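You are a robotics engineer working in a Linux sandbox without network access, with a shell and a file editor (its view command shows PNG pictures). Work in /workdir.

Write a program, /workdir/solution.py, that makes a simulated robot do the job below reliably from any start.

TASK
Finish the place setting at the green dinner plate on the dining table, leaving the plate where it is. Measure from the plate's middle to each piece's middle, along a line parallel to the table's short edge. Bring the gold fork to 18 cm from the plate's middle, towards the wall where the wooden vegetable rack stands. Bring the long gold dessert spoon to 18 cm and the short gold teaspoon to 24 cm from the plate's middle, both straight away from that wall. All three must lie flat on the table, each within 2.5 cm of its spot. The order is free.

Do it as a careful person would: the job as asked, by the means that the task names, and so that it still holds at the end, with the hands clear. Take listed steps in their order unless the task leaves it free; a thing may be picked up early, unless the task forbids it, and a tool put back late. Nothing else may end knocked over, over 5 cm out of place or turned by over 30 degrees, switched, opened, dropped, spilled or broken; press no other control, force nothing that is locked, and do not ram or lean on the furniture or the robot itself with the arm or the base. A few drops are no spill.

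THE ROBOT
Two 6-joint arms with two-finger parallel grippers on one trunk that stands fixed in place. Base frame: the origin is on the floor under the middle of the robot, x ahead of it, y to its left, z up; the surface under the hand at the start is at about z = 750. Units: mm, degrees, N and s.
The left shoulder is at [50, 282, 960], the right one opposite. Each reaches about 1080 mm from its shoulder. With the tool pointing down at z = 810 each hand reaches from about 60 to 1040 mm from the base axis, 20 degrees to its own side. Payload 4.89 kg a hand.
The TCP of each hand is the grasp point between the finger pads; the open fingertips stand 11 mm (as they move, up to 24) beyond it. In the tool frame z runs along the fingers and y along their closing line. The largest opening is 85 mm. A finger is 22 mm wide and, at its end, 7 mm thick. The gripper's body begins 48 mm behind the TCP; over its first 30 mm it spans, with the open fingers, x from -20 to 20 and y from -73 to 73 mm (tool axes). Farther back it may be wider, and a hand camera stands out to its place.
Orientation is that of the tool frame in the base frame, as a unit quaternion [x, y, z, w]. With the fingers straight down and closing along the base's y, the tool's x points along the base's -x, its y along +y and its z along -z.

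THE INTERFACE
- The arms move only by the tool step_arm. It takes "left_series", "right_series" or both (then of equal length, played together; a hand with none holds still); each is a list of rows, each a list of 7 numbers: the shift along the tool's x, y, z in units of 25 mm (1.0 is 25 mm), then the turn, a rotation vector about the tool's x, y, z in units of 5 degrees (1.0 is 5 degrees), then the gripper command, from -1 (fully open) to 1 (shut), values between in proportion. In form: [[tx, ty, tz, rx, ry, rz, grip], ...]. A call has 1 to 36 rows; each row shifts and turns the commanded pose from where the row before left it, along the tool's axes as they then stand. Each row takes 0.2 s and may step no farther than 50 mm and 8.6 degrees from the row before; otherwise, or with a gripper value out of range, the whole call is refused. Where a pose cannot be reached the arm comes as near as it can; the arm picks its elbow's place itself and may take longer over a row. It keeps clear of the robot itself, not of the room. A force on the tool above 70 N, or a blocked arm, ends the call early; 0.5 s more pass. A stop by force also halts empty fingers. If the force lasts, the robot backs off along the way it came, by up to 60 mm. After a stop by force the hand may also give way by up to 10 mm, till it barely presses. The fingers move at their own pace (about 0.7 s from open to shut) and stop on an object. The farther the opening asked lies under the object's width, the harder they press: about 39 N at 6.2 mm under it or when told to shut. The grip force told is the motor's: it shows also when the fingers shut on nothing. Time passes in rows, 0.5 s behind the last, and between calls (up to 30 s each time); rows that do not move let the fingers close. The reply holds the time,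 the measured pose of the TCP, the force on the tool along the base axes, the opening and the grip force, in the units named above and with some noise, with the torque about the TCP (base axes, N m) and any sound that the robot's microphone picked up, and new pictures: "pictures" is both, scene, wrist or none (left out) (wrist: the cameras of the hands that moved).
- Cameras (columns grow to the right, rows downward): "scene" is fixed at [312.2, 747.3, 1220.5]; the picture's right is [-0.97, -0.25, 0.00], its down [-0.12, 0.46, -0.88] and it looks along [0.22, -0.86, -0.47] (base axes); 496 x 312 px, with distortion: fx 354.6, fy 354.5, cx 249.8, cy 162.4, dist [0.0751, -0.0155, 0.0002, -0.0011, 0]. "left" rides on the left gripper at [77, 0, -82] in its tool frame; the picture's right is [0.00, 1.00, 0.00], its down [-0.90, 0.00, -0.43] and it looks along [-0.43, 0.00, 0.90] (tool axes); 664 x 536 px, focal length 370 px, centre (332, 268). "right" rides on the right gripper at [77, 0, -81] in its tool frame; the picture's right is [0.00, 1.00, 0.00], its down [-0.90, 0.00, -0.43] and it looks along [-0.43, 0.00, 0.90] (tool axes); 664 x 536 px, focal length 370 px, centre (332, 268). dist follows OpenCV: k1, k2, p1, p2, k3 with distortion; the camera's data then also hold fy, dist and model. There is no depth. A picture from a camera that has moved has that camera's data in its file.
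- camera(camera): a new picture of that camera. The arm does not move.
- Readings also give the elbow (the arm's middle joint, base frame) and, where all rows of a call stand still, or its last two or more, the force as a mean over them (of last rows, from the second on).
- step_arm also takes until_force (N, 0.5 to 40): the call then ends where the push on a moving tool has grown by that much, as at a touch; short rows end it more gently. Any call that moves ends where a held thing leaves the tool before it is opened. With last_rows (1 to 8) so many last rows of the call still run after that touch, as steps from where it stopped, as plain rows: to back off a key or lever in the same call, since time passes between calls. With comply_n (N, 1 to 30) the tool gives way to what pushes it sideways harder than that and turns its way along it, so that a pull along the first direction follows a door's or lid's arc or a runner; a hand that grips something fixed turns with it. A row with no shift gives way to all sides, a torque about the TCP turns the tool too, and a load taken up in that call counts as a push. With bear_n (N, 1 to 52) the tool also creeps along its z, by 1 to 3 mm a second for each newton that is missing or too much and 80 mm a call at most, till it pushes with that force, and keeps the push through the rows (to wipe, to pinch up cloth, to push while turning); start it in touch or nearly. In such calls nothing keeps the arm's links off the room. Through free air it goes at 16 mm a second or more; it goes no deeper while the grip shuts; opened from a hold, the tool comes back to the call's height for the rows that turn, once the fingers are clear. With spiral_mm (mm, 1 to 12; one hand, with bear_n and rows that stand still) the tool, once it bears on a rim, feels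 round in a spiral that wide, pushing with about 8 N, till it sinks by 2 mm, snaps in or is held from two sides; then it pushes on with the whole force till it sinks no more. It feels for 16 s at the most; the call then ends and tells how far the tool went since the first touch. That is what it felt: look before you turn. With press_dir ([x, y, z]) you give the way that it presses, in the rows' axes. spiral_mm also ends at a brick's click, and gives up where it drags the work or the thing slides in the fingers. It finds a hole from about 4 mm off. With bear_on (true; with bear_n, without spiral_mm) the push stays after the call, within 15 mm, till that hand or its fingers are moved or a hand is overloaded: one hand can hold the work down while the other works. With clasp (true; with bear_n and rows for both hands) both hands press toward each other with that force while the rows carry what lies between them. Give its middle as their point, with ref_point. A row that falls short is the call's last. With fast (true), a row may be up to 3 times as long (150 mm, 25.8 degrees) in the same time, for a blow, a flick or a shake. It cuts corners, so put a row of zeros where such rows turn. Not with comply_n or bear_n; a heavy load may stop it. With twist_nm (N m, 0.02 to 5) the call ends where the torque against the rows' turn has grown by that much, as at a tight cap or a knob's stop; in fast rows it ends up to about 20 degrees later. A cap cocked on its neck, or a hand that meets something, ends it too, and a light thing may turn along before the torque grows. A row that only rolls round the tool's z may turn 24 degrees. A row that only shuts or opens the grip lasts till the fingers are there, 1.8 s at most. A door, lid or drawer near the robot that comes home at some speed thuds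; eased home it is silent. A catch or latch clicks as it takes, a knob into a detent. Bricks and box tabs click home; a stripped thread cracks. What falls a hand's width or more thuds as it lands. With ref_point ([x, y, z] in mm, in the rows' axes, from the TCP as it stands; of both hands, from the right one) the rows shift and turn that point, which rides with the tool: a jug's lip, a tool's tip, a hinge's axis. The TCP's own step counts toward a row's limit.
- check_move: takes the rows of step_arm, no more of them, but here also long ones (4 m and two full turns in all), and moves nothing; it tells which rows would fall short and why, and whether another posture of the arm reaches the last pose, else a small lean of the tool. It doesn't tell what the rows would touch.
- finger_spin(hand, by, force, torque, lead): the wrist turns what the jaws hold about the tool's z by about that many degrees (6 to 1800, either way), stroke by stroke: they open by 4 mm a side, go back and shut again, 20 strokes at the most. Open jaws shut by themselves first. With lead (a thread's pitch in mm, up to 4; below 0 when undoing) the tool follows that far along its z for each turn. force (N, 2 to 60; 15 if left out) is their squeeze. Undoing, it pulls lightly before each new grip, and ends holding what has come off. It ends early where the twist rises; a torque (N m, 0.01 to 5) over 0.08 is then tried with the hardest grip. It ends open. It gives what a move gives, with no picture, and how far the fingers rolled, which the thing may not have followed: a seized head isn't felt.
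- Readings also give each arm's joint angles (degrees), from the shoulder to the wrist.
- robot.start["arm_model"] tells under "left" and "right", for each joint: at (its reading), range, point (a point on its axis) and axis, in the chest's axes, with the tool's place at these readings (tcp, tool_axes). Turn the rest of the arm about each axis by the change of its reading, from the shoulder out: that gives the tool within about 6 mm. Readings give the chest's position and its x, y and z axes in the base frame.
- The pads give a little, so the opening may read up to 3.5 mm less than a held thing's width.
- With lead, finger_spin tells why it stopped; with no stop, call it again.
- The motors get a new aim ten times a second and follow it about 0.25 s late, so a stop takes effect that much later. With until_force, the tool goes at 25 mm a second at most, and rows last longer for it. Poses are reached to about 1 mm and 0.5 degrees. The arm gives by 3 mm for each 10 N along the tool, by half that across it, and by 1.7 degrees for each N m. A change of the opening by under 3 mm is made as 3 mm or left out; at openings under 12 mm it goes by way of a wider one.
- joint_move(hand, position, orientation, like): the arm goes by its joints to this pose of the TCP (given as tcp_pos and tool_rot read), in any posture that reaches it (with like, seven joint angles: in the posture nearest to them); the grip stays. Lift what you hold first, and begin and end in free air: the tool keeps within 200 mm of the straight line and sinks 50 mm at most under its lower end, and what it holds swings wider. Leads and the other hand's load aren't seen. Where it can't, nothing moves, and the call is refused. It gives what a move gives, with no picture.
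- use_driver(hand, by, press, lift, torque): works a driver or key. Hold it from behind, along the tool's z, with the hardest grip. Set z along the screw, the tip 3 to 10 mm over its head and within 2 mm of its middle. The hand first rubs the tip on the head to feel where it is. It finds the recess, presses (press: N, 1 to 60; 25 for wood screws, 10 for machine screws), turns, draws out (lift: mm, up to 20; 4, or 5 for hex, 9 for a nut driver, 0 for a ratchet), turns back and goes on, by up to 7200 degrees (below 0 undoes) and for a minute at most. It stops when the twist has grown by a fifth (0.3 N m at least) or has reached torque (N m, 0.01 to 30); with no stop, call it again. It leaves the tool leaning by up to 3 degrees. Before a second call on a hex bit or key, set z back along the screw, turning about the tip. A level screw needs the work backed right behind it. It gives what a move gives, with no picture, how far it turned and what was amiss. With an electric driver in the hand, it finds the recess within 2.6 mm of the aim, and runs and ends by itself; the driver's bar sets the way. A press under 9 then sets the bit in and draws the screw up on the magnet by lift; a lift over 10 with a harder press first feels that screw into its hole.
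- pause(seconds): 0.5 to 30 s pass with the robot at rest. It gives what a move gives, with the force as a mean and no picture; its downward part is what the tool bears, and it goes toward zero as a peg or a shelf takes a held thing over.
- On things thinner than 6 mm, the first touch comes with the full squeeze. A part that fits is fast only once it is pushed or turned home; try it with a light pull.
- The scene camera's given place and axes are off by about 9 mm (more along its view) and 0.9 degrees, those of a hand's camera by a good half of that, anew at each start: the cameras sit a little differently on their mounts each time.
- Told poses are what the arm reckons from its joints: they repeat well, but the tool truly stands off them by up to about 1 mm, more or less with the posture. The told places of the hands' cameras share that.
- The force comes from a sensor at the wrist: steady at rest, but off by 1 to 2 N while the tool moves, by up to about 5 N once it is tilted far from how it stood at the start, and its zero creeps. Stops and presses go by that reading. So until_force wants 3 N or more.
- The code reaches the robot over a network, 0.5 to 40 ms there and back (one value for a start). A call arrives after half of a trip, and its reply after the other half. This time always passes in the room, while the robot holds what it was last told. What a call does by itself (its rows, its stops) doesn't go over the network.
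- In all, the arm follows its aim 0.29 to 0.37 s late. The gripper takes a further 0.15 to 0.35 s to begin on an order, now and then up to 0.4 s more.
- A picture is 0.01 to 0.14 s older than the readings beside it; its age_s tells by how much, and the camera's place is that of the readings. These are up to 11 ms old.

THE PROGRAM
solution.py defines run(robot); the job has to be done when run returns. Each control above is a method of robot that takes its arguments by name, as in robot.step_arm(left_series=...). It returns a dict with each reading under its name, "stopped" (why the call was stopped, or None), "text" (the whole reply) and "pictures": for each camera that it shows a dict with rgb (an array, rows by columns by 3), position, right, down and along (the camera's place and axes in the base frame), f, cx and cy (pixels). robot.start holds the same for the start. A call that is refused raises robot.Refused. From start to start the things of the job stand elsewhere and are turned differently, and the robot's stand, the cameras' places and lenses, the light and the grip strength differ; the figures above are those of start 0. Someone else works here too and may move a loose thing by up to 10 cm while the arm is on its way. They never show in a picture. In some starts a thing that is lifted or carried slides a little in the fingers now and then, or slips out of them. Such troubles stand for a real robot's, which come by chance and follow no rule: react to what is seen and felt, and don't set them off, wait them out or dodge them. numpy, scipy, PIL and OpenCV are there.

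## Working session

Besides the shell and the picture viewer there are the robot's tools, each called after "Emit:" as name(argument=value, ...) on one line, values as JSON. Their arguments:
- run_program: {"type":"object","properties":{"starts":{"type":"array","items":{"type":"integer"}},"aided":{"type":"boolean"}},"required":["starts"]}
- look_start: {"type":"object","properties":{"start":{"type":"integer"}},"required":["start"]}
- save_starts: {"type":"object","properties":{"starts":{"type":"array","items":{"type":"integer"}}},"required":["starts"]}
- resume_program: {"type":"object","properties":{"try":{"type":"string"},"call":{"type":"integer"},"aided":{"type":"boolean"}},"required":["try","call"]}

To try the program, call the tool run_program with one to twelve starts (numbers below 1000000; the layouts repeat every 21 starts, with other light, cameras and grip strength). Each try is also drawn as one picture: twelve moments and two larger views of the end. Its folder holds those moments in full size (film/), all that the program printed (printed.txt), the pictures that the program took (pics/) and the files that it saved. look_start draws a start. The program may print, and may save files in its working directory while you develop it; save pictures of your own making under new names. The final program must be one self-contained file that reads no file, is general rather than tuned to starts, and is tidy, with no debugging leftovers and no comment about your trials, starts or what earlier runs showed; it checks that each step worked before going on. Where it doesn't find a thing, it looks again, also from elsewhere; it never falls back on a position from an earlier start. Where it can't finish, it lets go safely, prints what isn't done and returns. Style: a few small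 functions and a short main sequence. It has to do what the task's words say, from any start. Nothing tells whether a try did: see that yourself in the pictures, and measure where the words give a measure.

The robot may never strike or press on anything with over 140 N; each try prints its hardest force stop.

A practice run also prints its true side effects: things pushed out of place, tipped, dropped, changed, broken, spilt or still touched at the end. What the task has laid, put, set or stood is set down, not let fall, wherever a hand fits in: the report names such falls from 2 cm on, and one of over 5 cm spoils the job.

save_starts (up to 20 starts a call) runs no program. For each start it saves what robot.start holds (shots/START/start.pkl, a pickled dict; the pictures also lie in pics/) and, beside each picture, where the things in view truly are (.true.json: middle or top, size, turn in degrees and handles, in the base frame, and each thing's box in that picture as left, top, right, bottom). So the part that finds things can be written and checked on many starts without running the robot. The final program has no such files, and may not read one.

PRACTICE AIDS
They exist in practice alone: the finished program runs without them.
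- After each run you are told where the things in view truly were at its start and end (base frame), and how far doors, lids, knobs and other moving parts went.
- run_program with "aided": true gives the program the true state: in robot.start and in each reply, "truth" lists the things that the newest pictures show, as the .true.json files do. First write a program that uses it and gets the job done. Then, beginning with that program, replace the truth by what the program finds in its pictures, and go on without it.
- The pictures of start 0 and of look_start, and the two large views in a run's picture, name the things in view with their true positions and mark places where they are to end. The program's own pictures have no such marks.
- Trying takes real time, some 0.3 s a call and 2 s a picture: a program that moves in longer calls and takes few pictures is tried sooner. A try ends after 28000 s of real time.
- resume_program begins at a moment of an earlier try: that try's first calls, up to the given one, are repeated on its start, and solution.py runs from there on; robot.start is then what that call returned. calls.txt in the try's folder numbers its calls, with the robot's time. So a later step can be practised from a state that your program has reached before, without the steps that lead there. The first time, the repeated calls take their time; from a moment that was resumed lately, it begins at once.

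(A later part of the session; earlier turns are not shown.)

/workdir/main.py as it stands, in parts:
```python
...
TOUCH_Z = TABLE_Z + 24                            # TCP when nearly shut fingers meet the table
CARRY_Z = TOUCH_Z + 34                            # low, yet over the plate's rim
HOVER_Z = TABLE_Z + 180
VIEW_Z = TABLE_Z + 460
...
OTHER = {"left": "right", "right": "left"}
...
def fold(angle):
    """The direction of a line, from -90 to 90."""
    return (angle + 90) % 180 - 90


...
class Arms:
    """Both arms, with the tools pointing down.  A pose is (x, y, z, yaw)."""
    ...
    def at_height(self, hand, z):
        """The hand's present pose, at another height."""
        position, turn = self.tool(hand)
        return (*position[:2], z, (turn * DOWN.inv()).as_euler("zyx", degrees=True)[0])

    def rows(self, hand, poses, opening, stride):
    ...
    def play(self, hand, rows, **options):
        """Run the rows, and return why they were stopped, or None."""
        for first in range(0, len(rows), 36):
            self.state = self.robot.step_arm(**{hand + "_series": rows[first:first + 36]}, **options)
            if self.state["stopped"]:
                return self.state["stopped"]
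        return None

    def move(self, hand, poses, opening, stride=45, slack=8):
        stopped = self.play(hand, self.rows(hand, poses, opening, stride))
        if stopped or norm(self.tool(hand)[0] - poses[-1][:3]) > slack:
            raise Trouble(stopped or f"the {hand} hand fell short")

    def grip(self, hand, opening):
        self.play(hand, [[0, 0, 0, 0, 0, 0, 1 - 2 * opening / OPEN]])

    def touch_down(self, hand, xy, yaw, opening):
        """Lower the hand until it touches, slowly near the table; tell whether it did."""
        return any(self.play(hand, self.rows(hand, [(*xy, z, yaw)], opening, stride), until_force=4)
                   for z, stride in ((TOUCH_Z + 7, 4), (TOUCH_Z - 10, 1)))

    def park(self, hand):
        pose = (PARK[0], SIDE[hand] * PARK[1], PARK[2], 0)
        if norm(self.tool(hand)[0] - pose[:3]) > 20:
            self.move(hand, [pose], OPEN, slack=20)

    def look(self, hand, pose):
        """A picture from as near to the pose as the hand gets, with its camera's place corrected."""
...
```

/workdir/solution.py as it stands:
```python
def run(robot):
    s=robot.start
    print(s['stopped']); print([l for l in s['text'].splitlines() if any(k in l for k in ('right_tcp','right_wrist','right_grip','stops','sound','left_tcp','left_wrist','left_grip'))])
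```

```bash
cd /workdir && cat > dev/exp_sweep.py <<'EOF'


# ---- experiment: asked opening against squeeze
def run(robot):
    arms=Arms(robot)
    def T(name): return next(t for t in arms.state['truth'] if t['name']==name)
    log=open('log.txt','w')
    for hand,name in (('right','teaspoon'),('right','dessert spoon'),('left','fork')):
        arms.park(OTHER[hand])
        arms.look(hand,(330 if name!='fork' else 500,0 if name!='fork' else 200,VIEW_Z,0))
        t=T(name); hx,hy=t['centre'][:2]; hyaw=fold(t['yaw']+90)
        arms.look(hand,(hx,hy,HOVER_Z,hyaw))
        for g in (4,6,7,7.5,8,8.5,9,9.5,10,11):
            t=T(name); x,y=t['centre'][:2]; yaw=fold(t['yaw']+90)
            arms.move(hand,[(x,y,TOUCH_Z+12,yaw)],32,stride=25)
            arms.touch_down(hand,(x,y),yaw,32)
            arms.grip(hand,g)
            s=arms.state; a=(s[hand+'_grip_width'],s[hand+'_grip_force'])
            r=arms.play(hand,arms.rows(hand,[(x,y,CARRY_Z,yaw)],g,12))
            s=arms.state; b=(s[hand+'_grip_width'],s[hand+'_grip_force'],T(name)['centre'][2],T(name)['tilt'])
            print(name,g,a,b,(r or '')[:70],file=log,flush=True)
            if not r: arms.touch_down(hand,(x,y),yaw,g)
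            arms.grip(hand,24)
            arms.move(hand,[(x,y,TOUCH_Z+20,yaw)],24,stride=30)
        arms.move(hand,[arms.at_height(hand,HOVER_Z)],24)
EOF
cat main.py dev/exp_sweep.py > solution.py
```

```text
(no output)
```

Emit:
run_program(starts=[1,6,3], aided=true)

```text
start 1: the program ran to its end; ended at 470 s after 285 calls; force stops 0; side effects: none; picture: runs/014_start1/film.png
truly, at the start (base frame, mm): fork middle [560.0, 230.0, 752.0], turned 105.0 degrees; dessert spoon middle [314.0, 229.0, 753.0], turned -110.0 degrees; teaspoon middle [281.0, 76.0, 753.0], turned 115.0 degrees; dinner plate middle [500.0, -113.0, 762.0], turned 90.0 degrees; orange middle [918.0, -1.0, 799.0], turned 130.0 degrees; apple middle [981.0, -56.0, 798.0], turned 90.0 degrees; mixing bowl middle [950.0, -30.0, 791.0], turned 90.0 degrees
truly, at the end (base frame, mm): fork middle [563.0, 229.0, 752.0], turned 106.0 degrees; dining table top [950.0, -80.0, 750.0], turned 90.0 degrees; dessert spoon middle [312.0, 225.0, 753.0], turned -109.0 degrees; teaspoon middle [281.0, 72.0, 753.0], turned 112.0 degrees; dinner plate middle [500.0, -113.0, 762.0], turned 90.0 degrees; pot of basil middle [950.0, 230.0, 875.0], turned 110.0 degrees; orange middle [918.0, -1.0, 799.0], turned 130.0 degrees

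start 6: the program ran to its end; ended at 460 s after 283 calls; force stops 0; side effects: none; picture: runs/014_start6/film.png
truly, at the start (base frame, mm): fork middle [510.0, 330.0, 752.0], turned 105.0 degrees; dining table top [900.0, 20.0, 750.0], turned 90.0 degrees; dessert spoon middle [300.0, 300.0, 753.0], turned -110.0 degrees; teaspoon middle [262.0, 189.0, 753.0], turned 115.0 degrees; dinner plate middle [620.0, 47.0, 762.0], turned 90.0 degrees; pot of basil middle [900.0, 330.0, 875.0], turned 110.0 degrees; orange middle [868.0, 99.0, 799.0], turned 130.0 degrees; mixing bowl middle [900.0, 70.0, 791.0], turned 90.0 degrees
truly, at the end (base frame, mm): fork middle [514.0, 334.0, 752.0], turned 106.0 degrees; dessert spoon middle [302.0, 304.0, 753.0], turned -111.0 degrees; teaspoon middle [267.0, 195.0, 753.0], turned 108.0 degrees; dinner plate middle [620.0, 47.0, 762.0], turned 90.0 degrees; pot of basil middle [900.0, 330.0, 875.0], turned 110.0 degrees; orange middle [868.0, 99.0, 799.0], turned 130.0 degrees

start 3: the program ran to its end; ended at 464 s after 287 calls; force stops 0; side effects: none; picture: runs/014_start3/film.png
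truly, at the start (base frame, mm): fork middle [610.0, 280.0, 752.0], turned 105.0 degrees; dining table top [1000.0, -30.0, 750.0], turned 90.0 degrees; dessert spoon middle [348.0, 303.0, 753.0], turned -110.0 degrees; teaspoon middle [352.0, 26.0, 753.0], turned 115.0 degrees; dinner plate middle [656.0, -44.0, 762.0], turned 90.0 degrees; pot of basil middle [1000.0, 280.0, 875.0], turned 110.0 degrees
truly, at the end (base frame, mm): fork middle [610.0, 280.0, 752.0], turned 104.0 degrees; dining table top [1000.0, -30.0, 750.0], turned 90.0 degrees; dessert spoon middle [349.0, 304.0, 753.0], turned -111.0 degrees; teaspoon middle [353.0, 28.0, 753.0], turned 116.0 degrees; dinner plate middle [656.0, -44.0, 762.0], turned 90.0 degrees; pot of basil middle [1000.0, 280.0, 875.0], turned 110.0 degrees; orange middle [968.0, 49.0, 799.0], turned 130.0 degrees
```

```bash
cd /workdir && d=$(ls -d runs/*_start1 | tail -1); n=${d#runs/}; n=${n%%_*}; paste runs/${n}_start1/log.txt runs/${n}_start6/log.txt runs/${n}_start3/log.txt | sed 's/dessert spoon/ds/g; s/teaspoon/ts/g; s/stopped in row/stop/g; s/the held thing left the tool; the commanded/LEFT/g' | cut -c1-230
```

```text
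ts 4 (8.4, 19.0) (8.4, 19.0, 785.0, 0) 	ts 4 (8.6, 33.7) (3.1, 0.1, 753.0, 0) stop 3 (right hand): the held thing left the tool; the comma	ts 4 (8.4, 29.3) (8.4, 28.8, 786.0, 0) 
ts 6 (8.4, 18.8) (8.4, 18.9, 786.0, 0) 	ts 6 (8.6, 29.9) (8.6, 29.8, 787.0, 0) 	ts 6 (8.4, 28.6) (8.4, 28.3, 787.0, 1) 
ts 7 (8.4, 18.1) (8.4, 18.0, 786.0, 0) 	ts 7 (8.6, 29.0) (8.6, 29.8, 786.0, 1) 	ts 7 (8.4, 5.4) (8.4, 5.3, 786.0, 0) 
ts 7.5 (8.4, 2.8) (8.4, 3.1, 785.0, 0) 	ts 7.5 (8.6, 0.8) (8.6, 24.5, 786.0, 0) 	ts 7.5 (8.4, 1.8) (8.4, 2.1, 786.0, 1) 
ts 8 (8.8, 0.8) (8.4, 0.0, 753.0, 0) 	ts 8 (8.6, 0.5) (8.6, 0.1, 753.0, 0) 	ts 8 (8.4, 0.5) (8.4, 0.0, 753.0, 0) 
ts 8.5 (9.2, 0.5) (9.2, 0.1, 753.0, 0) 	ts 8.5 (9.0, 0.2) (9.0, 0.1, 753.0, 0) 	ts 8.5 (9.2, 0.0) (9.2, 0.0, 753.0, 0) 
ts 9 (8.4, 0.6) (8.4, 0.1, 753.0, 0) 	ts 9 (9.4, 0.0) (9.8, 0.1, 753.0, 0) 	ts 9 (8.4, 0.1) (8.4, 0.0, 753.0, 0) 
ts 9.5 (9.2, 0.8) (8.8, 0.1, 753.0, 0) 	ts 9.5 (9.0, 0.3) (9.0, 0.1, 753.0, 0) 	ts 9.5 (9.2, 1.1) (8.8, 0.1, 753.0, 0) 
ts 10 (10.0, 0.7) (9.6, 0.0, 753.0, 0) 	ts 10 (10.1, 0.0) (10.1, 0.1, 753.0, 0) 	ts 10 (9.9, 0.6) (9.9, 0.0, 753.0, 0) 
ts 11 (11.2, 1.2) (10.8, 0.0, 753.0, 0) 	ts 11 (10.9, 0.1) (10.9, 0.2, 753.0, 0) 	ts 11 (11.2, 0.8) (10.8, 0.0, 753.0, 0) 
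ds 4 (8.4, 19.5) (8.4, 19.6, 786.0, 0) 	ds 4 (8.2, 35.1) (8.2, 34.6, 786.0, 1) 	ds 4 (8.0, 30.8) (8.0, 31.0, 787.0, 0) 
ds 6 (8.0, 18.1) (8.0, 18.2, 785.0, 4) 	ds 6 (8.2, 31.0) (8.2, 30.4, 787.0, 0) 	ds 6 (8.0, 27.9) (8.0, 28.9, 786.0, 0) 
ds 7 (8.0, 18.5) (8.0, 17.8, 785.0, 1) 	ds 7 (8.2, 28.2) (8.2, 28.0, 786.0, 0) 	ds 7 (8.4, 6.6) (8.4, 6.3, 787.0, 0) 
ds 7.5 (8.8, 0.4) (8.4, 0.0, 753.0, 0) 	ds 7.5 (8.6, 1.0) (8.6, 0.7, 781.0, 22) 	ds 7.5 (8.4, 2.5) (8.4, 2.8, 787.0, 1) 
ds 8 (8.4, 8.3) (8.4, 0.0, 753.0, 0) 	ds 8 (8.6, 0.0) (8.6, 0.2, 753.0, 0) 	ds 8 (8.4, 0.6) (8.4, 0.2, 782.0, 22) 
ds 8.5 (8.8, 0.4) (8.8, 0.1, 753.0, 0) 	ds 8.5 (8.6, 0.1) (8.6, 0.1, 753.0, 0) 	ds 8.5 (8.4, 0.1) (8.8, 0.1, 753.0, 0) 
ds 9 (9.6, 0.4) (9.2, 0.0, 753.0, 0) 	ds 9 (9.4, 0.6) (9.4, 0.0, 753.0, 0) 	ds 9 (9.2, 0.6) (9.2, 0.1, 753.0, 0) 
ds 9.5 (9.2, 0.6) (9.2, 0.1, 753.0, 0) 	ds 9.5 (9.0, 0.7) (9.0, 0.0, 753.0, 0) 	ds 9.5 (8.8, 0.0) (8.8, 0.0, 753.0, 0) 
ds 10 (10.4, 1.2) (10.0, 0.0, 753.0, 0) 	ds 10 (9.8, 0.3) (9.4, 0.0, 753.0, 0) 	ds 10 (9.7, 0.1) (9.7, 0.1, 753.0, 0) 
ds 11 (11.2, 0.4) (11.2, 0.1, 753.0, 0) 	ds 11 (11.7, 0.5) (11.3, 0.0, 753.0, 0) 	ds 11 (10.8, 0.0) (10.8, 0.0, 753.0, 0) 
fork 4 (8.0, 19.9) (2.8, 0.0, 752.0, 0) stop 3 (left hand): the held thing left the tool; the comman	fork 4 (8.2, 34.2) (3.1, 0.1, 752.0, 0) stop 3 (left hand): the held thing left the tool; the comman	fork 4 (8.0, 30.6) (8.0, 30.
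fork 6 (8.0, 18.7) (8.0, 18.6, 785.0, 0) 	fork 6 (8.2, 29.4) (8.2, 29.3, 785.0, 0) 	fork 6 (8.0, 29.6) (8.0, 28.9, 785.0, 0) 
fork 7 (8.0, 3.1) (8.0, 3.5, 785.0, 0) 	fork 7 (8.2, 6.1) (8.2, 6.7, 785.0, 0) 	fork 7 (8.0, 6.2) (8.0, 5.8, 785.0, 0) 
fork 7.5 (8.0, 0.8) (8.0, 0.6, 781.0, 18) 	fork 7.5 (8.2, 3.4) (8.2, 3.0, 785.0, 0) 	fork 7.5 (8.4, 3.1) (8.4, 3.2, 785.0, 0) 
fork 8 (8.4, 0.1) (8.4, 0.1, 752.0, 0) 	fork 8 (8.2, 1.0) (8.2, 0.7, 781.0, 18) 	fork 8 (8.0, 0.6) (8.0, 1.0, 781.0, 18) 
fork 8.5 (9.2, 1.2) (8.8, 0.0, 752.0, 0) 	fork 8.5 (8.6, 0.3) (8.6, 0.0, 752.0, 0) 	fork 8.5 (8.4, 0.0) (8.4, 0.0, 752.0, 0) 
fork 9 (8.0, 10.2) (8.0, 10.1, 785.0, 0) 	fork 9 (9.0, 0.1) (9.0, 0.0, 752.0, 0) 	fork 9 (8.8, 0.1) (8.8, 0.0, 752.0, 0) 
fork 9.5 (8.8, 0.8) (8.8, 0.0, 752.0, 0) 	fork 9.5 (9.8, 0.7) (9.8, 0.1, 752.0, 0) 	fork 9.5 (9.7, 0.1) (9.7, 0.0, 752.0, 0) 
fork 10 (10.0, 0.2) (9.6, 0.1, 752.0, 0) 	fork 10 (9.4, 0.0) (9.4, 0.1, 752.0, 0) 	fork 10 (9.2, 0.0) (9.2, 0.1, 752.0, 0) 
fork 11 (10.8, 0.0) (10.8, 0.1, 752.0, 0) 	fork 11 (11.3, 0.3) (11.3, 0.0, 752.0, 0) 	fork 11 (11.2, 0.0) (11.2, 0.0, 752.0, 0) 
```

```bash
cd /workdir && python - <<'EOF'
import json,glob
from collections import Counter,defaultdict
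import numpy as np
R=[]
for f in glob.glob('runs/01[01]_start*/log.txt'):
    for l in open(f):
        d=json.loads(l); d['run']=f.split('/')[1]; R.append(d)
c=defaultdict(list)
for d in R:
    F=d['grip'][3]
    k=(d['variant'], 'lo<1.5' if F<1.5 else 'lo<10' if F<10 else 'hi')
    c[k].append(d)
for k,v in sorted(c.items()):
    print(k,len(v),Counter(d['out'] for d in v),'tilt mean',np.mean([d['held_tilt'] for d in v if not d['out']]).round(2),'tilt>3',np.mean([d['held_tilt']>3 for d in v if not d['out']]).round(2))
for d in R:
    if d['variant']=='soft' and d['out']: print(d)
for r in sorted({d['run'] for d in R}):
    v=[d for d in R if d['run']==r]
    print(r,[ (x,np.median([d['grip'][3] for d in v if d['variant']==x]),sum(bool(d['out']) for d in v if d['variant']==x),np.mean([d['held_tilt'] for d in v if d['variant']==x and not d['out']]).round(1)) for x in ('shut','soft')])
print(Counter((d['name'],d['variant'],bool(d['out'])) for d in R))
EOF
```

```text
('shut', 'hi') 396 Counter({None: 342, 'lift': 28, 'carry': 22, 'down': 4}) tilt mean 3.13 tilt>3 0.1
('soft', 'hi') 31 Counter({None: 24, 'carry': 3, 'lift': 3, 'down': 1}) tilt mean 1.08 tilt>3 0.12
('soft', 'lo<1.5') 257 Counter({None: 257}) tilt mean 8.91 tilt>3 0.39
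('soft', 'lo<10') 108 Counter({None: 108}) tilt mean 14.96 tilt>3 0.48
{'i': 15, 'name': 'teaspoon', 'variant': 'soft', 'grip': [774.2, 3.2, 8.4, 16.6], 'out': 'carry', 'held_tilt': 0, 'tilt0': 0, 'tilt': 0, 'flip': False, 'd': [34.0, 4.0], 'dyaw': 7.0, 'run': '010_start13'}
{'i': 7, 'name': 'dessert spoon', 'variant': 'soft', 'grip': [774.2, 3.2, 8.2, 28.6], 'out': 'down', 'held_tilt': 5, 'tilt0': 0, 'tilt': 0, 'flip': False, 'd': [-2.0, 12.0], 'dyaw': 3.0, 'run': '010_start6'}
{'i': 7, 'name': 'teaspoon', 'variant': 'soft', 'grip': [774.2, 3.7, 8.4, 16.7], 'out': 'lift', 'held_tilt': 0, 'tilt0': 0, 'tilt': 0, 'flip': False, 'd': [3.0, 3.0], 'dyaw': 2.0, 'run': '011_start13'}
{'i': 11, 'name': 'teaspoon', 'variant': 'soft', 'grip': [774.1, 3.8, 8.4, 16.4], 'out': 'carry', 'held_tilt': 0, 'tilt0': 0, 'tilt': 0, 'flip': False, 'd': [16.0, -3.0], 'dyaw': 15.0, 'run': '011_start13'}
{'i': 13, 'name': 'fork', 'variant': 'soft', 'grip': [774.1, 2.4, 8.0, 18.2], 'out': 'carry', 'held_tilt': 0, 'tilt0': 0, 'tilt': 0, 'flip': False, 'd': [36.0, 4.0], 'dyaw': 11.0, 'run': '010_start2'}
{'i': 1, 'name': 'dessert spoon', 'variant': 'soft', 'grip': [774.8, 2.5, 8.4, 13.1], 'out': 'lift', 'held_tilt': 0, 'tilt0': 0, 'tilt': 0, 'flip': False, 'd': [-1.0, 0.0], 'dyaw': 0.0, 'run': '010_start1'}
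{'i': 7, 'name': 'fork', 'variant': 'soft', 'grip': [774.2, 3.4, 8.0, 13.3], 'out': 'lift', 'held_tilt': 0, 'tilt0': 0, 'tilt': 0, 'flip': False, 'd': [2.0, 1.0], 'dyaw': 1.0, 'run': '010_start1'}
010_start0 [('shut', np.float64(38.9), 1, np.float64(1.0)), ('soft', np.float64(1.45), 0, np.float64(12.4))]
010_start1 [('shut', np.float64(22.9), 4, np.float64(1.1)), ('soft', np.float64(0.75), 2, np.float64(4.3))]
010_start12 [('shut', np.float64(27.8), 5, np.float64(1.0)), ('soft', np.float64(0.7), 0, np.float64(2.3))]
010_start13 [('shut', np.float64(26.75), 6, np.float64(1.4)), ('soft', np.float64(0.6), 1, np.float64(2.1))]
010_start15 [('shut', np.float64(36.849999999999994), 2, np.float64(1.1)), ('soft', np.float64(1.15), 0, np.float64(15.1))]
010_start2 [('shut', np.float64(26.8), 5, np.float64(1.3)), ('soft', np.float64(0.6499999999999999), 1, np.float64(5.5))]
010_start4 [('shut', np.float64(39.8), 8, np.float64(1.0)), ('soft', np.float64(1.5), 0, np.float64(9.7))]
010_start6 [('shut', np.float64(40.8), 6, np.float64(0.8)), ('soft', np.float64(1.35), 1, np.float64(10.6))]
011_start13 [('shut', np.float64(26.8), 7, np.float64(25.3)), ('soft', np.float64(0.75), 2, np.float64(28.2))]
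011_start4 [('shut', np.float64(39.8), 7, np.float64(1.2)), ('soft', np.float64(1.4), 0, np.float64(9.8))]
011_start6 [('shut', np.float64(40.849999999999994), 3, np.float64(1.1)), ('soft', np.float64(1.6), 0, np.float64(11.6))]
Counter({('dessert spoon', 'soft', False): 130, ('fork', 'soft', False): 130, ('teaspoon', 'soft', False): 129, ('teaspoon', 'shut', False): 116, ('dessert spoon', 'shut', False): 115, ('fork', 'shut', False): 111, ('fork', 'shut', True): 21, ('dessert spoon', 'shut', True): 17, ('teaspoon', 'shut', True): 16, ('teaspoon', 'soft', True): 3, ('dessert spoon', 'soft', True): 2, ('fork', 'soft', True): 2})
```

```bash
cd /workdir && cat > solution.py <<'EOF'
def run(robot):
    s=robot.start
    print(s['stopped']); print([l for l in s['text'].splitlines() if any(k in l for k in ('right_tcp','right_wrist','right_grip','stops','sound','left_tcp','left_wrist','left_grip'))])
EOF
```

```text
(no output)
```

Emit:
resume_program(try="runs/010_start4", call=117, aided=true)

```text
start 4: the program ran to its end; ended at 199 s after 0 calls; force stops 0; side effects: none; picture: runs/015_start4/film.png
truly, at the start (base frame, mm): fork middle [510.0, 230.0, 752.0], turned 105.0 degrees; dessert spoon middle [265.0, 178.0, 753.0], turned -110.0 degrees; teaspoon middle [237.0, 73.0, 753.0], turned 115.0 degrees; dinner plate middle [539.0, -122.0, 762.0], turned 90.0 degrees; pot of basil middle [900.0, 230.0, 875.0], turned 110.0 degrees; orange middle [868.0, -1.0, 799.0], turned 130.0 degrees
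truly, at the end (base frame, mm): fork middle [510.0, 230.0, 752.0], turned 105.0 degrees; dessert spoon middle [265.0, 178.0, 753.0], turned -110.0 degrees; teaspoon middle [247.0, 73.0, 753.0], turned 123.0 degrees; dinner plate middle [539.0, -122.0, 762.0], turned 90.0 degrees
stopped in row 3 (right hand): the held thing left the tool; the commanded pose is now the measured one
['left_tcp_pos: [400.6, 320.3, 1380.0]', 'left_wrist_force: [0.5, 0.3, 0.1]', 'left_grip_width: 85.3', 'left_grip_force: 0.0', 'right_tcp_pos: [237.2, 73.2, 807.1]', 'right_wrist_force: [-0.5, -0.5, -0.4]', 'right_grip_width: 0.0', 'right_grip_force: 29.6']
```

Emit:
resume_program(try="runs/010_start13", call=375, aided=true)

```text
start 13: the program ran to its end; ended at 675 s after 0 calls; force stops 1, the hardest at 70 N; side effects: none; picture: runs/016_start13/film.png
truly, at the start (base frame, mm): fork middle [510.0, 230.0, 752.0], turned 105.0 degrees; dining table top [900.0, -80.0, 750.0], turned 90.0 degrees; dessert spoon middle [261.0, 160.0, 753.0], turned -110.0 degrees; teaspoon middle [263.0, -15.0, 753.0], turned 115.0 degrees; dinner plate middle [566.0, -60.0, 762.0], turned 90.0 degrees; pot of basil middle [900.0, 230.0, 875.0], turned 110.0 degrees; orange middle [868.0, -1.0, 799.0], turned 130.0 degrees; mixing bowl middle [900.0, -30.0, 791.0], turned 90.0 degrees; apple middle [931.0, -57.0, 798.0], turned 90.0 degrees
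truly, at the end (base frame, mm): fork middle [510.0, 230.0, 752.0], turned 105.0 degrees; dining table top [900.0, -80.0, 750.0], turned 90.0 degrees; dessert spoon middle [254.0, 163.0, 753.0], turned -109.0 degrees; teaspoon middle [263.0, -15.0, 753.0], turned 115.0 degrees; dinner plate middle [566.0, -60.0, 762.0], turned 90.0 degrees
stopped in row 3 (right hand): the held thing left the tool; the commanded pose is now the measured one
['left_tcp_pos: [399.5, 319.3, 1379.8]', 'left_wrist_force: [-0.5, 0.2, 0.1]', 'left_grip_width: 85.1', 'left_grip_force: 0.1', 'right_tcp_pos: [261.0, 160.0, 807.4]', 'right_wrist_force: [-0.6, -0.1, -0.5]', 'right_grip_width: 0.0', 'right_grip_force: 20.4', 'stops so far: 1, the hardest at 70 N']
```

Emit:
resume_program(try="runs/010_start13", call=71, aided=true)

```text
start 13: the program ran to its end; ended at 127 s after 0 calls; force stops 0; side effects: none; picture: runs/017_start13/film.png
truly, at the start (base frame, mm): fork middle [510.0, 230.0, 752.0], turned 105.0 degrees; dining table top [900.0, -80.0, 750.0], turned 90.0 degrees; dessert spoon middle [261.0, 160.0, 753.0], turned -110.0 degrees; teaspoon middle [263.0, -15.0, 753.0], turned 115.0 degrees; dinner plate middle [566.0, -60.0, 762.0], turned 90.0 degrees; pot of basil middle [900.0, 230.0, 875.0], turned 110.0 degrees; orange middle [868.0, -1.0, 799.0], turned 130.0 degrees; mixing bowl middle [900.0, -30.0, 791.0], turned 90.0 degrees; apple middle [931.0, -57.0, 798.0], turned 90.0 degrees
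truly, at the end (base frame, mm): fork middle [510.0, 230.0, 752.0], turned 105.0 degrees; dining table top [900.0, -80.0, 750.0], turned 90.0 degrees; dessert spoon middle [261.0, 160.0, 753.0], turned -110.0 degrees; teaspoon middle [297.0, -11.0, 753.0], turned 131.0 degrees; dinner plate middle [566.0, -60.0, 762.0], turned 90.0 degrees
stopped in row 11 (right hand): the held thing left the tool; the commanded pose is now the measured one
['left_tcp_pos: [399.4, 319.3, 1379.8]', 'left_wrist_force: [0.0, 0.5, 0.2]', 'left_grip_width: 85.1', 'left_grip_force: 0.1', 'right_tcp_pos: [261.7, -15.4, 807.7]', 'right_wrist_force: [0.2, 0.3, 0.2]', 'right_grip_width: 0.0', 'right_grip_force: 19.6']
```

```bash
cd /workdir && python - <<'EOF'
import json
import numpy as np
for s in (4,13):
    calls=[l.split() for l in open(f'runs/010_start{s}/calls.txt')]
    t=[float(c[1]) for c in calls]
    recs=[json.loads(l) for l in open(f'runs/010_start{s}/log.txt')]
    d=[round(b-a,1) for a,b in zip([0]+t,t)]
    k=0; last=None; full=[]
    for r in recs:
        if r['name']!=last:
            k+={'teaspoon':5,'dessert spoon':5,'fork':6}[r['name']]; last=r['name']
        n={None:8,'down':8,'carry':7,'lift':6}[r['out']]
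        if n==8: full.append((k+1,r,d[k:k+n]))
        k+=n
    M=np.median([f[2] for f in full],axis=0); print(s,M)
    for k,r,x in full:
        dev=np.abs(np.array(x)-M)
        if dev[[0,1,3,4,5,7]].max()>0.45: print(k,r['name'],r['i'],r['variant'],r['grip'],x)
EOF
```

```text
4 [1.4 2.6 1.4 1.2 3.2 1.8 1.2 0.8]
6 teaspoon 0 shut [774.5, 3.5, 8.3, 39.9] [2.0, 2.6, 1.6, 1.2, 3.2, 1.8, 1.2, 0.8]
195 dessert spoon 0 shut [774.5, 2.3, 8.3, 40.3] [2.1, 2.6, 1.4, 1.2, 3.2, 1.8, 1.4, 0.8]
322 dessert spoon 16 shut [774.4, 3.3, 8.1, 39.2] [1.4, 2.7, 1.2, 1.2, 3.2, 1.9, 1.0, 1.4]
13 [1.5 2.6 1.5 1.3 3.3 1.9 1.3 0.9]
74 teaspoon 9 soft [774.1, 2.5, 8.4, 1.1] [2.0, 2.6, 1.5, 1.2, 3.1, 1.9, 1.3, 0.9]
198 dessert spoon 0 shut [774.1, 2.5, 8.0, 27.0] [2.1, 2.9, 1.5, 1.3, 3.3, 1.9, 1.2, 0.9]
244 dessert spoon 6 shut [774.3, 3.1, 8.0, 26.3] [1.5, 3.1, 1.5, 1.3, 3.1, 1.8, 1.3, 0.9]
260 dessert spoon 8 shut [774.2, 3.1, 8.0, 27.0] [1.6, 2.8, 1.5, 1.3, 3.3, 1.8, 1.0, 1.5]
316 dessert spoon 15 soft [773.9, 2.2, 8.4, 0.6] [1.5, 3.1, 1.4, 1.3, 3.3, 1.9, 1.3, 0.8]
340 dessert spoon 18 shut [774.1, 2.8, 8.0, 26.6] [1.5, 3.1, 1.4, 1.3, 3.3, 1.9, 1.3, 0.8]
392 fork 0 shut [774.3, 2.3, 0.0, 19.7] [2.1, 2.4, 1.5, 1.2, 3.3, 2.1, 1.5, 0.9]
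400 fork 1 soft [774.6, 3.1, 8.4, 0.5] [1.4, 2.5, 1.3, 1.3, 3.8, 1.9, 1.3, 0.9]
```

Emit:
resume_program(try="runs/010_start13", call=266, aided=true)

```text
start 13: the program ran to its end; ended at 486 s after 0 calls; force stops 0; side effects: none; picture: runs/018_start13/film.png
truly, at the start (base frame, mm): fork middle [510.0, 230.0, 752.0], turned 105.0 degrees; dining table top [900.0, -80.0, 750.0], turned 90.0 degrees; dessert spoon middle [261.0, 160.0, 753.0], turned -110.0 degrees; teaspoon middle [263.0, -15.0, 753.0], turned 115.0 degrees; dinner plate middle [566.0, -60.0, 762.0], turned 90.0 degrees; pot of basil middle [900.0, 230.0, 875.0], turned 110.0 degrees; orange middle [868.0, -1.0, 799.0], turned 130.0 degrees; mixing bowl middle [900.0, -30.0, 791.0], turned 90.0 degrees; apple middle [931.0, -57.0, 798.0], turned 90.0 degrees
truly, at the end (base frame, mm): fork middle [510.0, 230.0, 752.0], turned 105.0 degrees; dining table top [900.0, -80.0, 750.0], turned 90.0 degrees; dessert spoon middle [257.0, 159.0, 753.0], turned -101.0 degrees; teaspoon middle [259.0, -27.0, 753.0], turned 123.0 degrees; dinner plate middle [566.0, -60.0, 762.0], turned 90.0 degrees
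None
['left_tcp_pos: [399.4, 319.3, 1379.8]', 'left_wrist_force: [-0.4, 0.6, 0.3]', 'left_grip_width: 85.1', 'left_grip_force: 0.1', 'right_tcp_pos: [252.0, 160.6, 776.1]', 'right_wrist_force: [0.0, 0.3, 1.0]', 'right_grip_width: 24.3', 'right_grip_force: 0.1']
```

Emit:
resume_program(try="runs/010_start13", call=267, aided=true)

```text
start 13: the program ran to its end; ended at 487 s after 0 calls; force stops 0; side effects: none; picture: runs/019_start13/film.png
truly, at the start (base frame, mm): fork middle [510.0, 230.0, 752.0], turned 105.0 degrees; dining table top [900.0, -80.0, 750.0], turned 90.0 degrees; dessert spoon middle [261.0, 160.0, 753.0], turned -110.0 degrees; teaspoon middle [263.0, -15.0, 753.0], turned 115.0 degrees; dinner plate middle [566.0, -60.0, 762.0], turned 90.0 degrees; pot of basil middle [900.0, 230.0, 875.0], turned 110.0 degrees; orange middle [868.0, -1.0, 799.0], turned 130.0 degrees; mixing bowl middle [900.0, -30.0, 791.0], turned 90.0 degrees; apple middle [931.0, -57.0, 798.0], turned 90.0 degrees
truly, at the end (base frame, mm): fork middle [510.0, 230.0, 752.0], turned 105.0 degrees; dining table top [900.0, -80.0, 750.0], turned 90.0 degrees; dessert spoon middle [257.0, 159.0, 753.0], turned -101.0 degrees; teaspoon middle [259.0, -27.0, 753.0], turned 123.0 degrees; dinner plate middle [566.0, -60.0, 762.0], turned 90.0 degrees
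None
['left_tcp_pos: [399.4, 319.3, 1379.9]', 'left_wrist_force: [-0.4, 0.4, 0.2]', 'left_grip_width: 85.1', 'left_grip_force: 0.1', 'right_tcp_pos: [252.4, 160.9, 794.3]', 'right_wrist_force: [-0.6, -0.1, -0.3]', 'right_grip_width: 24.3', 'right_grip_force: 0.1']
```

Emit:
resume_program(try="runs/010_start13", call=374, aided=true)

```text
start 13: the program ran to its end; ended at 680 s after 0 calls; force stops 0; side effects: spoon is still touched; picture: runs/020_start13/film.png
truly, at the start (base frame, mm): fork middle [510.0, 230.0, 752.0], turned 105.0 degrees; dining table top [900.0, -80.0, 750.0], turned 90.0 degrees; dessert spoon middle [261.0, 160.0, 753.0], turned -110.0 degrees; teaspoon middle [263.0, -15.0, 753.0], turned 115.0 degrees; dinner plate middle [566.0, -60.0, 762.0], turned 90.0 degrees; pot of basil middle [900.0, 230.0, 875.0], turned 110.0 degrees; orange middle [868.0, -1.0, 799.0], turned 130.0 degrees; mixing bowl middle [900.0, -30.0, 791.0], turned 90.0 degrees; apple middle [931.0, -57.0, 798.0], turned 90.0 degrees
truly, at the end (base frame, mm): fork middle [510.0, 230.0, 752.0], turned 105.0 degrees; dining table top [900.0, -80.0, 750.0], turned 90.0 degrees; dessert spoon middle [284.0, 154.0, 754.0], turned -101.0 degrees; teaspoon middle [259.0, -27.0, 753.0], turned 123.0 degrees; dinner plate middle [566.0, -60.0, 762.0], turned 90.0 degrees
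None
['left_tcp_pos: [399.4, 319.3, 1379.9]', 'left_wrist_force: [-1.0, 0.2, 0.3]', 'left_grip_width: 85.1', 'left_grip_force: 0.1', 'right_tcp_pos: [252.6, 160.5, 774.3]', 'right_wrist_force: [-0.4, 0.7, 2.7]', 'right_grip_width: 9.7', 'right_grip_force: 27.2']
```

```bash
cd /workdir && cp main.py solution.py && cp main.py dev/main_v1.py && python -m pyflakes solution.py
```

```text
python3.13: No module named pyflakes
```

Emit:
run_program(starts=[20,16,17,19,21,22,24,25,29,30,32,33])

```text
start 20: the program ran to its end; ended at 135 s after 58 calls; force stops 0; side effects: none; picture: runs/021_start20/film.png
truly, at the start (base frame, mm): fork middle [560.0, 280.0, 752.0], turned 105.0 degrees; dining table top [950.0, -30.0, 750.0], turned 90.0 degrees; dessert spoon middle [313.0, 348.0, 753.0], turned -110.0 degrees; teaspoon middle [333.0, -107.0, 753.0], turned 115.0 degrees; pot of basil middle [950.0, 280.0, 875.0], turned 110.0 degrees; dinner plate middle [564.0, -32.0, 762.0], turned 90.0 degrees; orange middle [918.0, 49.0, 799.0], turned 130.0 degrees; mixing bowl middle [950.0, 20.0, 791.0], turned 90.0 degrees; apple middle [981.0, -7.0, 798.0], turned 90.0 degrees
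truly, at the end (base frame, mm): fork middle [563.0, 153.0, 752.0], turned 90.0 degrees; dining table top [950.0, -30.0, 750.0], turned 90.0 degrees; dessert spoon middle [562.0, -205.0, 753.0], turned -90.0 degrees; teaspoon middle [565.0, -268.0, 753.0], turned 90.0 degrees
done: the teaspoon is 4 mm from its spot
done: the dessert spoon is 8 mm from its spot
done: the fork is 4 mm from its spot

start 16: the program ran to its end; ended at 165 s after 69 calls; force stops 0; side effects: none; picture: runs/021_start16/film.png
truly, at the start (base frame, mm): fork middle [560.0, 230.0, 752.0], turned 105.0 degrees; dessert spoon middle [300.0, 179.0, 753.0], turned -110.0 degrees; teaspoon middle [391.0, -52.0, 753.0], turned 115.0 degrees; dinner plate middle [636.0, -52.0, 762.0], turned 90.0 degrees; orange middle [918.0, -1.0, 799.0], turned 130.0 degrees; mixing bowl middle [950.0, -30.0, 791.0], turned 90.0 degrees; apple middle [981.0, -57.0, 798.0], turned 90.0 degrees
truly, at the end (base frame, mm): fork middle [637.0, 132.0, 752.0], turned 90.0 degrees; dining table top [950.0, -80.0, 750.0], turned 90.0 degrees; dessert spoon middle [635.0, -232.0, 753.0], turned -89.0 degrees; teaspoon middle [639.0, -292.0, 753.0], turned 90.0 degrees
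fork: the fingers did not get it
done: the teaspoon is 3 mm from its spot
done: the dessert spoon is 1 mm from its spot
done: the fork is 3 mm from its spot

start 17: the program ran to its end; ended at 161 s after 69 calls; force stops 0; side effects: none; picture: runs/021_start17/film.png
truly, at the start (base frame, mm): fork middle [560.0, 280.0, 752.0], turned 105.0 degrees; dessert spoon middle [301.0, 107.0, 753.0], turned -110.0 degrees; teaspoon middle [316.0, -47.0, 753.0], turned 115.0 degrees; dinner plate middle [532.0, -63.0, 762.0], turned 90.0 degrees; orange middle [918.0, 49.0, 799.0], turned 130.0 degrees; pot of basil middle [950.0, 280.0, 875.0], turned 110.0 degrees; mixing bowl middle [950.0, 20.0, 791.0], turned 90.0 degrees; apple middle [981.0, -6.0, 798.0], turned 90.0 degrees
truly, at the end (base frame, mm): fork middle [534.0, 119.0, 752.0], turned 90.0 degrees; dining table top [950.0, -30.0, 750.0], turned 90.0 degrees; dessert spoon middle [522.0, -243.0, 753.0], turned -91.0 degrees; teaspoon middle [533.0, -302.0, 753.0], turned 90.0 degrees
fork: the fingers did not get it
done: the teaspoon is 2 mm from its spot
done: the dessert spoon is 8 mm from its spot
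done: the fork is 4 mm from its spot

start 19: the program ran to its end; ended at 141 s after 57 calls; force stops 0; side effects: none; picture: runs/021_start19/film.png
truly, at the start (base frame, mm): fork middle [510.0, 230.0, 752.0], turned 105.0 degrees; dessert spoon middle [268.0, 194.0, 753.0], turned -110.0 degrees; teaspoon middle [287.0, 88.0, 753.0], turned 115.0 degrees; dinner plate middle [565.0, -112.0, 762.0], turned 90.0 degrees; pot of basil middle [900.0, 230.0, 875.0], turned 110.0 degrees; orange middle [868.0, -1.0, 799.0], turned 130.0 degrees; apple middle [931.0, -57.0, 798.0], turned 90.0 degrees; mixing bowl middle [900.0, -30.0, 791.0], turned 90.0 degrees
truly, at the end (base frame, mm): fork middle [561.0, 72.0, 752.0], turned 90.0 degrees; dining table top [900.0, -80.0, 750.0], turned 90.0 degrees; dessert spoon middle [563.0, -288.0, 753.0], turned -90.0 degrees; teaspoon middle [563.0, -347.0, 753.0], turned 91.0 degrees
done: the teaspoon is 6 mm from its spot
done: the dessert spoon is 5 mm from its spot
done: the fork is 3 mm from its spot

start 21: the program ran to its end; ended at 139 s after 58 calls; force stops 0; side effects: none; picture: runs/021_start21/film.png
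truly, at the start (base frame, mm): fork middle [560.0, 230.0, 752.0], turned 105.0 degrees; dessert spoon middle [313.0, 239.0, 753.0], turned -110.0 degrees; teaspoon middle [352.0, -34.0, 753.0], turned 115.0 degrees; dinner plate middle [585.0, -99.0, 762.0], turned 90.0 degrees; pot of basil middle [950.0, 230.0, 875.0], turned 110.0 degrees
truly, at the end (base frame, mm): fork middle [578.0, 79.0, 752.0], turned 90.0 degrees; dining table top [950.0, -80.0, 750.0], turned 90.0 degrees; dessert spoon middle [580.0, -279.0, 753.0], turned -90.0 degrees; teaspoon middle [580.0, -342.0, 753.0], turned 90.0 degrees
done: the teaspoon is 5 mm from its spot
done: the dessert spoon is 3 mm from its spot
done: the fork is 6 mm from its spot

start 22: the program ran to its end; ended at 168 s after 76 calls; force stops 0; side effects: none; picture: runs/021_start22/film.png
truly, at the start (base frame, mm): fork middle [560.0, 230.0, 752.0], turned 105.0 degrees; dessert spoon middle [314.0, 229.0, 753.0], turned -110.0 degrees; teaspoon middle [281.0, 76.0, 753.0], turned 115.0 degrees; dinner plate middle [500.0, -113.0, 762.0], turned 90.0 degrees; pot of basil middle [950.0, 230.0, 875.0], turned 110.0 degrees
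truly, at the end (base frame, mm): fork middle [499.0, 70.0, 752.0], turned 90.0 degrees; dining table top [950.0, -80.0, 750.0], turned 90.0 degrees; dessert spoon middle [497.0, -290.0, 753.0], turned -90.0 degrees; teaspoon middle [505.0, -350.0, 753.0], turned 91.0 degrees
teaspoon: stopped in row 3 (right hand): the held thing left the tool; the commanded pose is now the measured one
done: the teaspoon is 6 mm from its spot
done: the dessert spoon is 4 mm from its spot
done: the fork is 1 mm from its spot

start 24: the program ran to its end; ended at 157 s after 70 calls; force stops 0; side effects: none; picture: runs/021_start24/film.png
truly, at the start (base frame, mm): fork middle [610.0, 280.0, 752.0], turned 105.0 degrees; dining table top [1000.0, -30.0, 750.0], turned 90.0 degrees; dessert spoon middle [348.0, 303.0, 753.0], turned -110.0 degrees; teaspoon middle [352.0, 26.0, 753.0], turned 115.0 degrees; dinner plate middle [656.0, -44.0, 762.0], turned 90.0 degrees; pot of basil middle [1000.0, 280.0, 875.0], turned 110.0 degrees; orange middle [968.0, 49.0, 799.0], turned 130.0 degrees
truly, at the end (base frame, mm): fork middle [654.0, 138.0, 752.0], turned 90.0 degrees; dining table top [1000.0, -30.0, 750.0], turned 90.0 degrees; dessert spoon middle [648.0, -224.0, 753.0], turned -91.0 degrees; teaspoon middle [653.0, -283.0, 753.0], turned 89.0 degrees
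fork: the fingers did not get it
done: the teaspoon is 3 mm from its spot
done: the dessert spoon is 5 mm from its spot
done: the fork is 1 mm from its spot

start 25: the program ran to its end; ended at 135 s after 57 calls; force stops 0; side effects: none; picture: runs/021_start25/film.png
truly, at the start (base frame, mm): fork middle [510.0, 230.0, 752.0], turned 105.0 degrees; dessert spoon middle [265.0, 178.0, 753.0], turned -110.0 degrees; teaspoon middle [237.0, 73.0, 753.0], turned 115.0 degrees; dinner plate middle [539.0, -122.0, 762.0], turned 90.0 degrees; pot of basil middle [900.0, 230.0, 875.0], turned 110.0 degrees
truly, at the end (base frame, mm): fork middle [537.0, 57.0, 752.0], turned 91.0 degrees; dining table top [900.0, -80.0, 750.0], turned 90.0 degrees; dessert spoon middle [539.0, -304.0, 753.0], turned -89.0 degrees; teaspoon middle [539.0, -364.0, 753.0], turned 90.0 degrees
done: the teaspoon is 3 mm from its spot
done: the dessert spoon is 2 mm from its spot
done: the fork is 2 mm from its spot

start 29: the program ran to its end; ended at 132 s after 57 calls; force stops 0; side effects: none; picture: runs/021_start29/film.png
truly, at the start (base frame, mm): fork middle [510.0, 280.0, 752.0], turned 105.0 degrees; dessert spoon middle [267.0, 197.0, 753.0], turned -110.0 degrees; teaspoon middle [264.0, -116.0, 753.0], turned 115.0 degrees; dinner plate middle [555.0, -36.0, 762.0], turned 90.0 degrees; orange middle [868.0, 49.0, 799.0], turned 130.0 degrees; mixing bowl middle [900.0, 20.0, 791.0], turned 90.0 degrees; apple middle [931.0, -7.0, 798.0], turned 90.0 degrees; pot of basil middle [900.0, 280.0, 875.0], turned 110.0 degrees
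truly, at the end (base frame, mm): fork middle [551.0, 146.0, 752.0], turned 90.0 degrees; dining table top [900.0, -30.0, 750.0], turned 90.0 degrees; dessert spoon middle [552.0, -214.0, 753.0], turned -90.0 degrees; teaspoon middle [556.0, -273.0, 753.0], turned 90.0 degrees
done: the teaspoon is 3 mm from its spot
done: the dessert spoon is 2 mm from its spot
done: the fork is 4 mm from its spot

start 30: the program ran to its end; ended at 193 s after 81 calls; force stops 0; side effects: none; picture: runs/021_start30/film.png
truly, at the start (base frame, mm): fork middle [510.0, 330.0, 752.0], turned 105.0 degrees; dining table top [900.0, 20.0, 750.0], turned 90.0 degrees; dessert spoon middle [262.0, 279.0, 753.0], turned -110.0 degrees; teaspoon middle [243.0, 154.0, 753.0], turned 115.0 degrees; dinner plate middle [602.0, 40.0, 762.0], turned 90.0 degrees; orange middle [868.0, 99.0, 799.0], turned 130.0 degrees; pot of basil middle [900.0, 330.0, 875.0], turned 110.0 degrees; mixing bowl middle [900.0, 70.0, 791.0], turned 90.0 degrees; apple middle [931.0, 43.0, 798.0], turned 90.0 degrees
truly, at the end (base frame, mm): fork middle [601.0, 224.0, 752.0], turned 91.0 degrees; dining table top [900.0, 20.0, 750.0], turned 90.0 degrees; dessert spoon middle [591.0, -139.0, 753.0], turned -91.0 degrees; teaspoon middle [601.0, -197.0, 753.0], turned 90.0 degrees
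teaspoon: stopped in row 3 (right hand): the held thing left the tool; the commanded pose is now the measured one
teaspoon: stopped in row 3 (right hand): the held thing left the tool; the commanded pose is now the measured one
done: the teaspoon is 4 mm from its spot
done: the dessert spoon is 9 mm from its spot
done: the fork is 2 mm from its spot

start 32: the program ran to its end; ended at 134 s after 57 calls; force stops 0; side effects: none; picture: runs/021_start32/film.png
truly, at the start (base frame, mm): fork middle [560.0, 280.0, 752.0], turned 105.0 degrees; dessert spoon middle [350.0, 250.0, 753.0], turned -110.0 degrees; teaspoon middle [389.0, -80.0, 753.0], turned 115.0 degrees; dinner plate middle [618.0, -19.0, 762.0], turned 90.0 degrees; pot of basil middle [950.0, 280.0, 875.0], turned 110.0 degrees; orange middle [918.0, 49.0, 799.0], turned 130.0 degrees
truly, at the end (base frame, mm): fork middle [622.0, 158.0, 752.0], turned 90.0 degrees; dining table top [950.0, -30.0, 750.0], turned 90.0 degrees; dessert spoon middle [620.0, -199.0, 753.0], turned -90.0 degrees; teaspoon middle [618.0, -261.0, 753.0], turned 89.0 degrees
done: the teaspoon is 1 mm from its spot
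done: the dessert spoon is 4 mm from its spot
done: the fork is 6 mm from its spot

start 33: the program ran to its end; ended at 133 s after 58 calls; force stops 0; side effects: none; picture: runs/021_start33/film.png
truly, at the start (base frame, mm): fork middle [560.0, 230.0, 752.0], turned 105.0 degrees; dessert spoon middle [310.0, 228.0, 753.0], turned -110.0 degrees; teaspoon middle [292.0, -74.0, 753.0], turned 115.0 degrees; pot of basil middle [950.0, 230.0, 875.0], turned 110.0 degrees; dinner plate middle [577.0, -110.0, 762.0], turned 90.0 degrees; mixing bowl middle [950.0, -30.0, 791.0], turned 90.0 degrees
truly, at the end (base frame, mm): fork middle [574.0, 68.0, 752.0], turned 90.0 degrees; dining table top [950.0, -80.0, 750.0], turned 90.0 degrees; dessert spoon middle [570.0, -291.0, 753.0], turned -90.0 degrees; teaspoon middle [575.0, -353.0, 753.0], turned 90.0 degrees
done: the teaspoon is 4 mm from its spot
done: the dessert spoon is 4 mm from its spot
done: the fork is 5 mm from its spot
```

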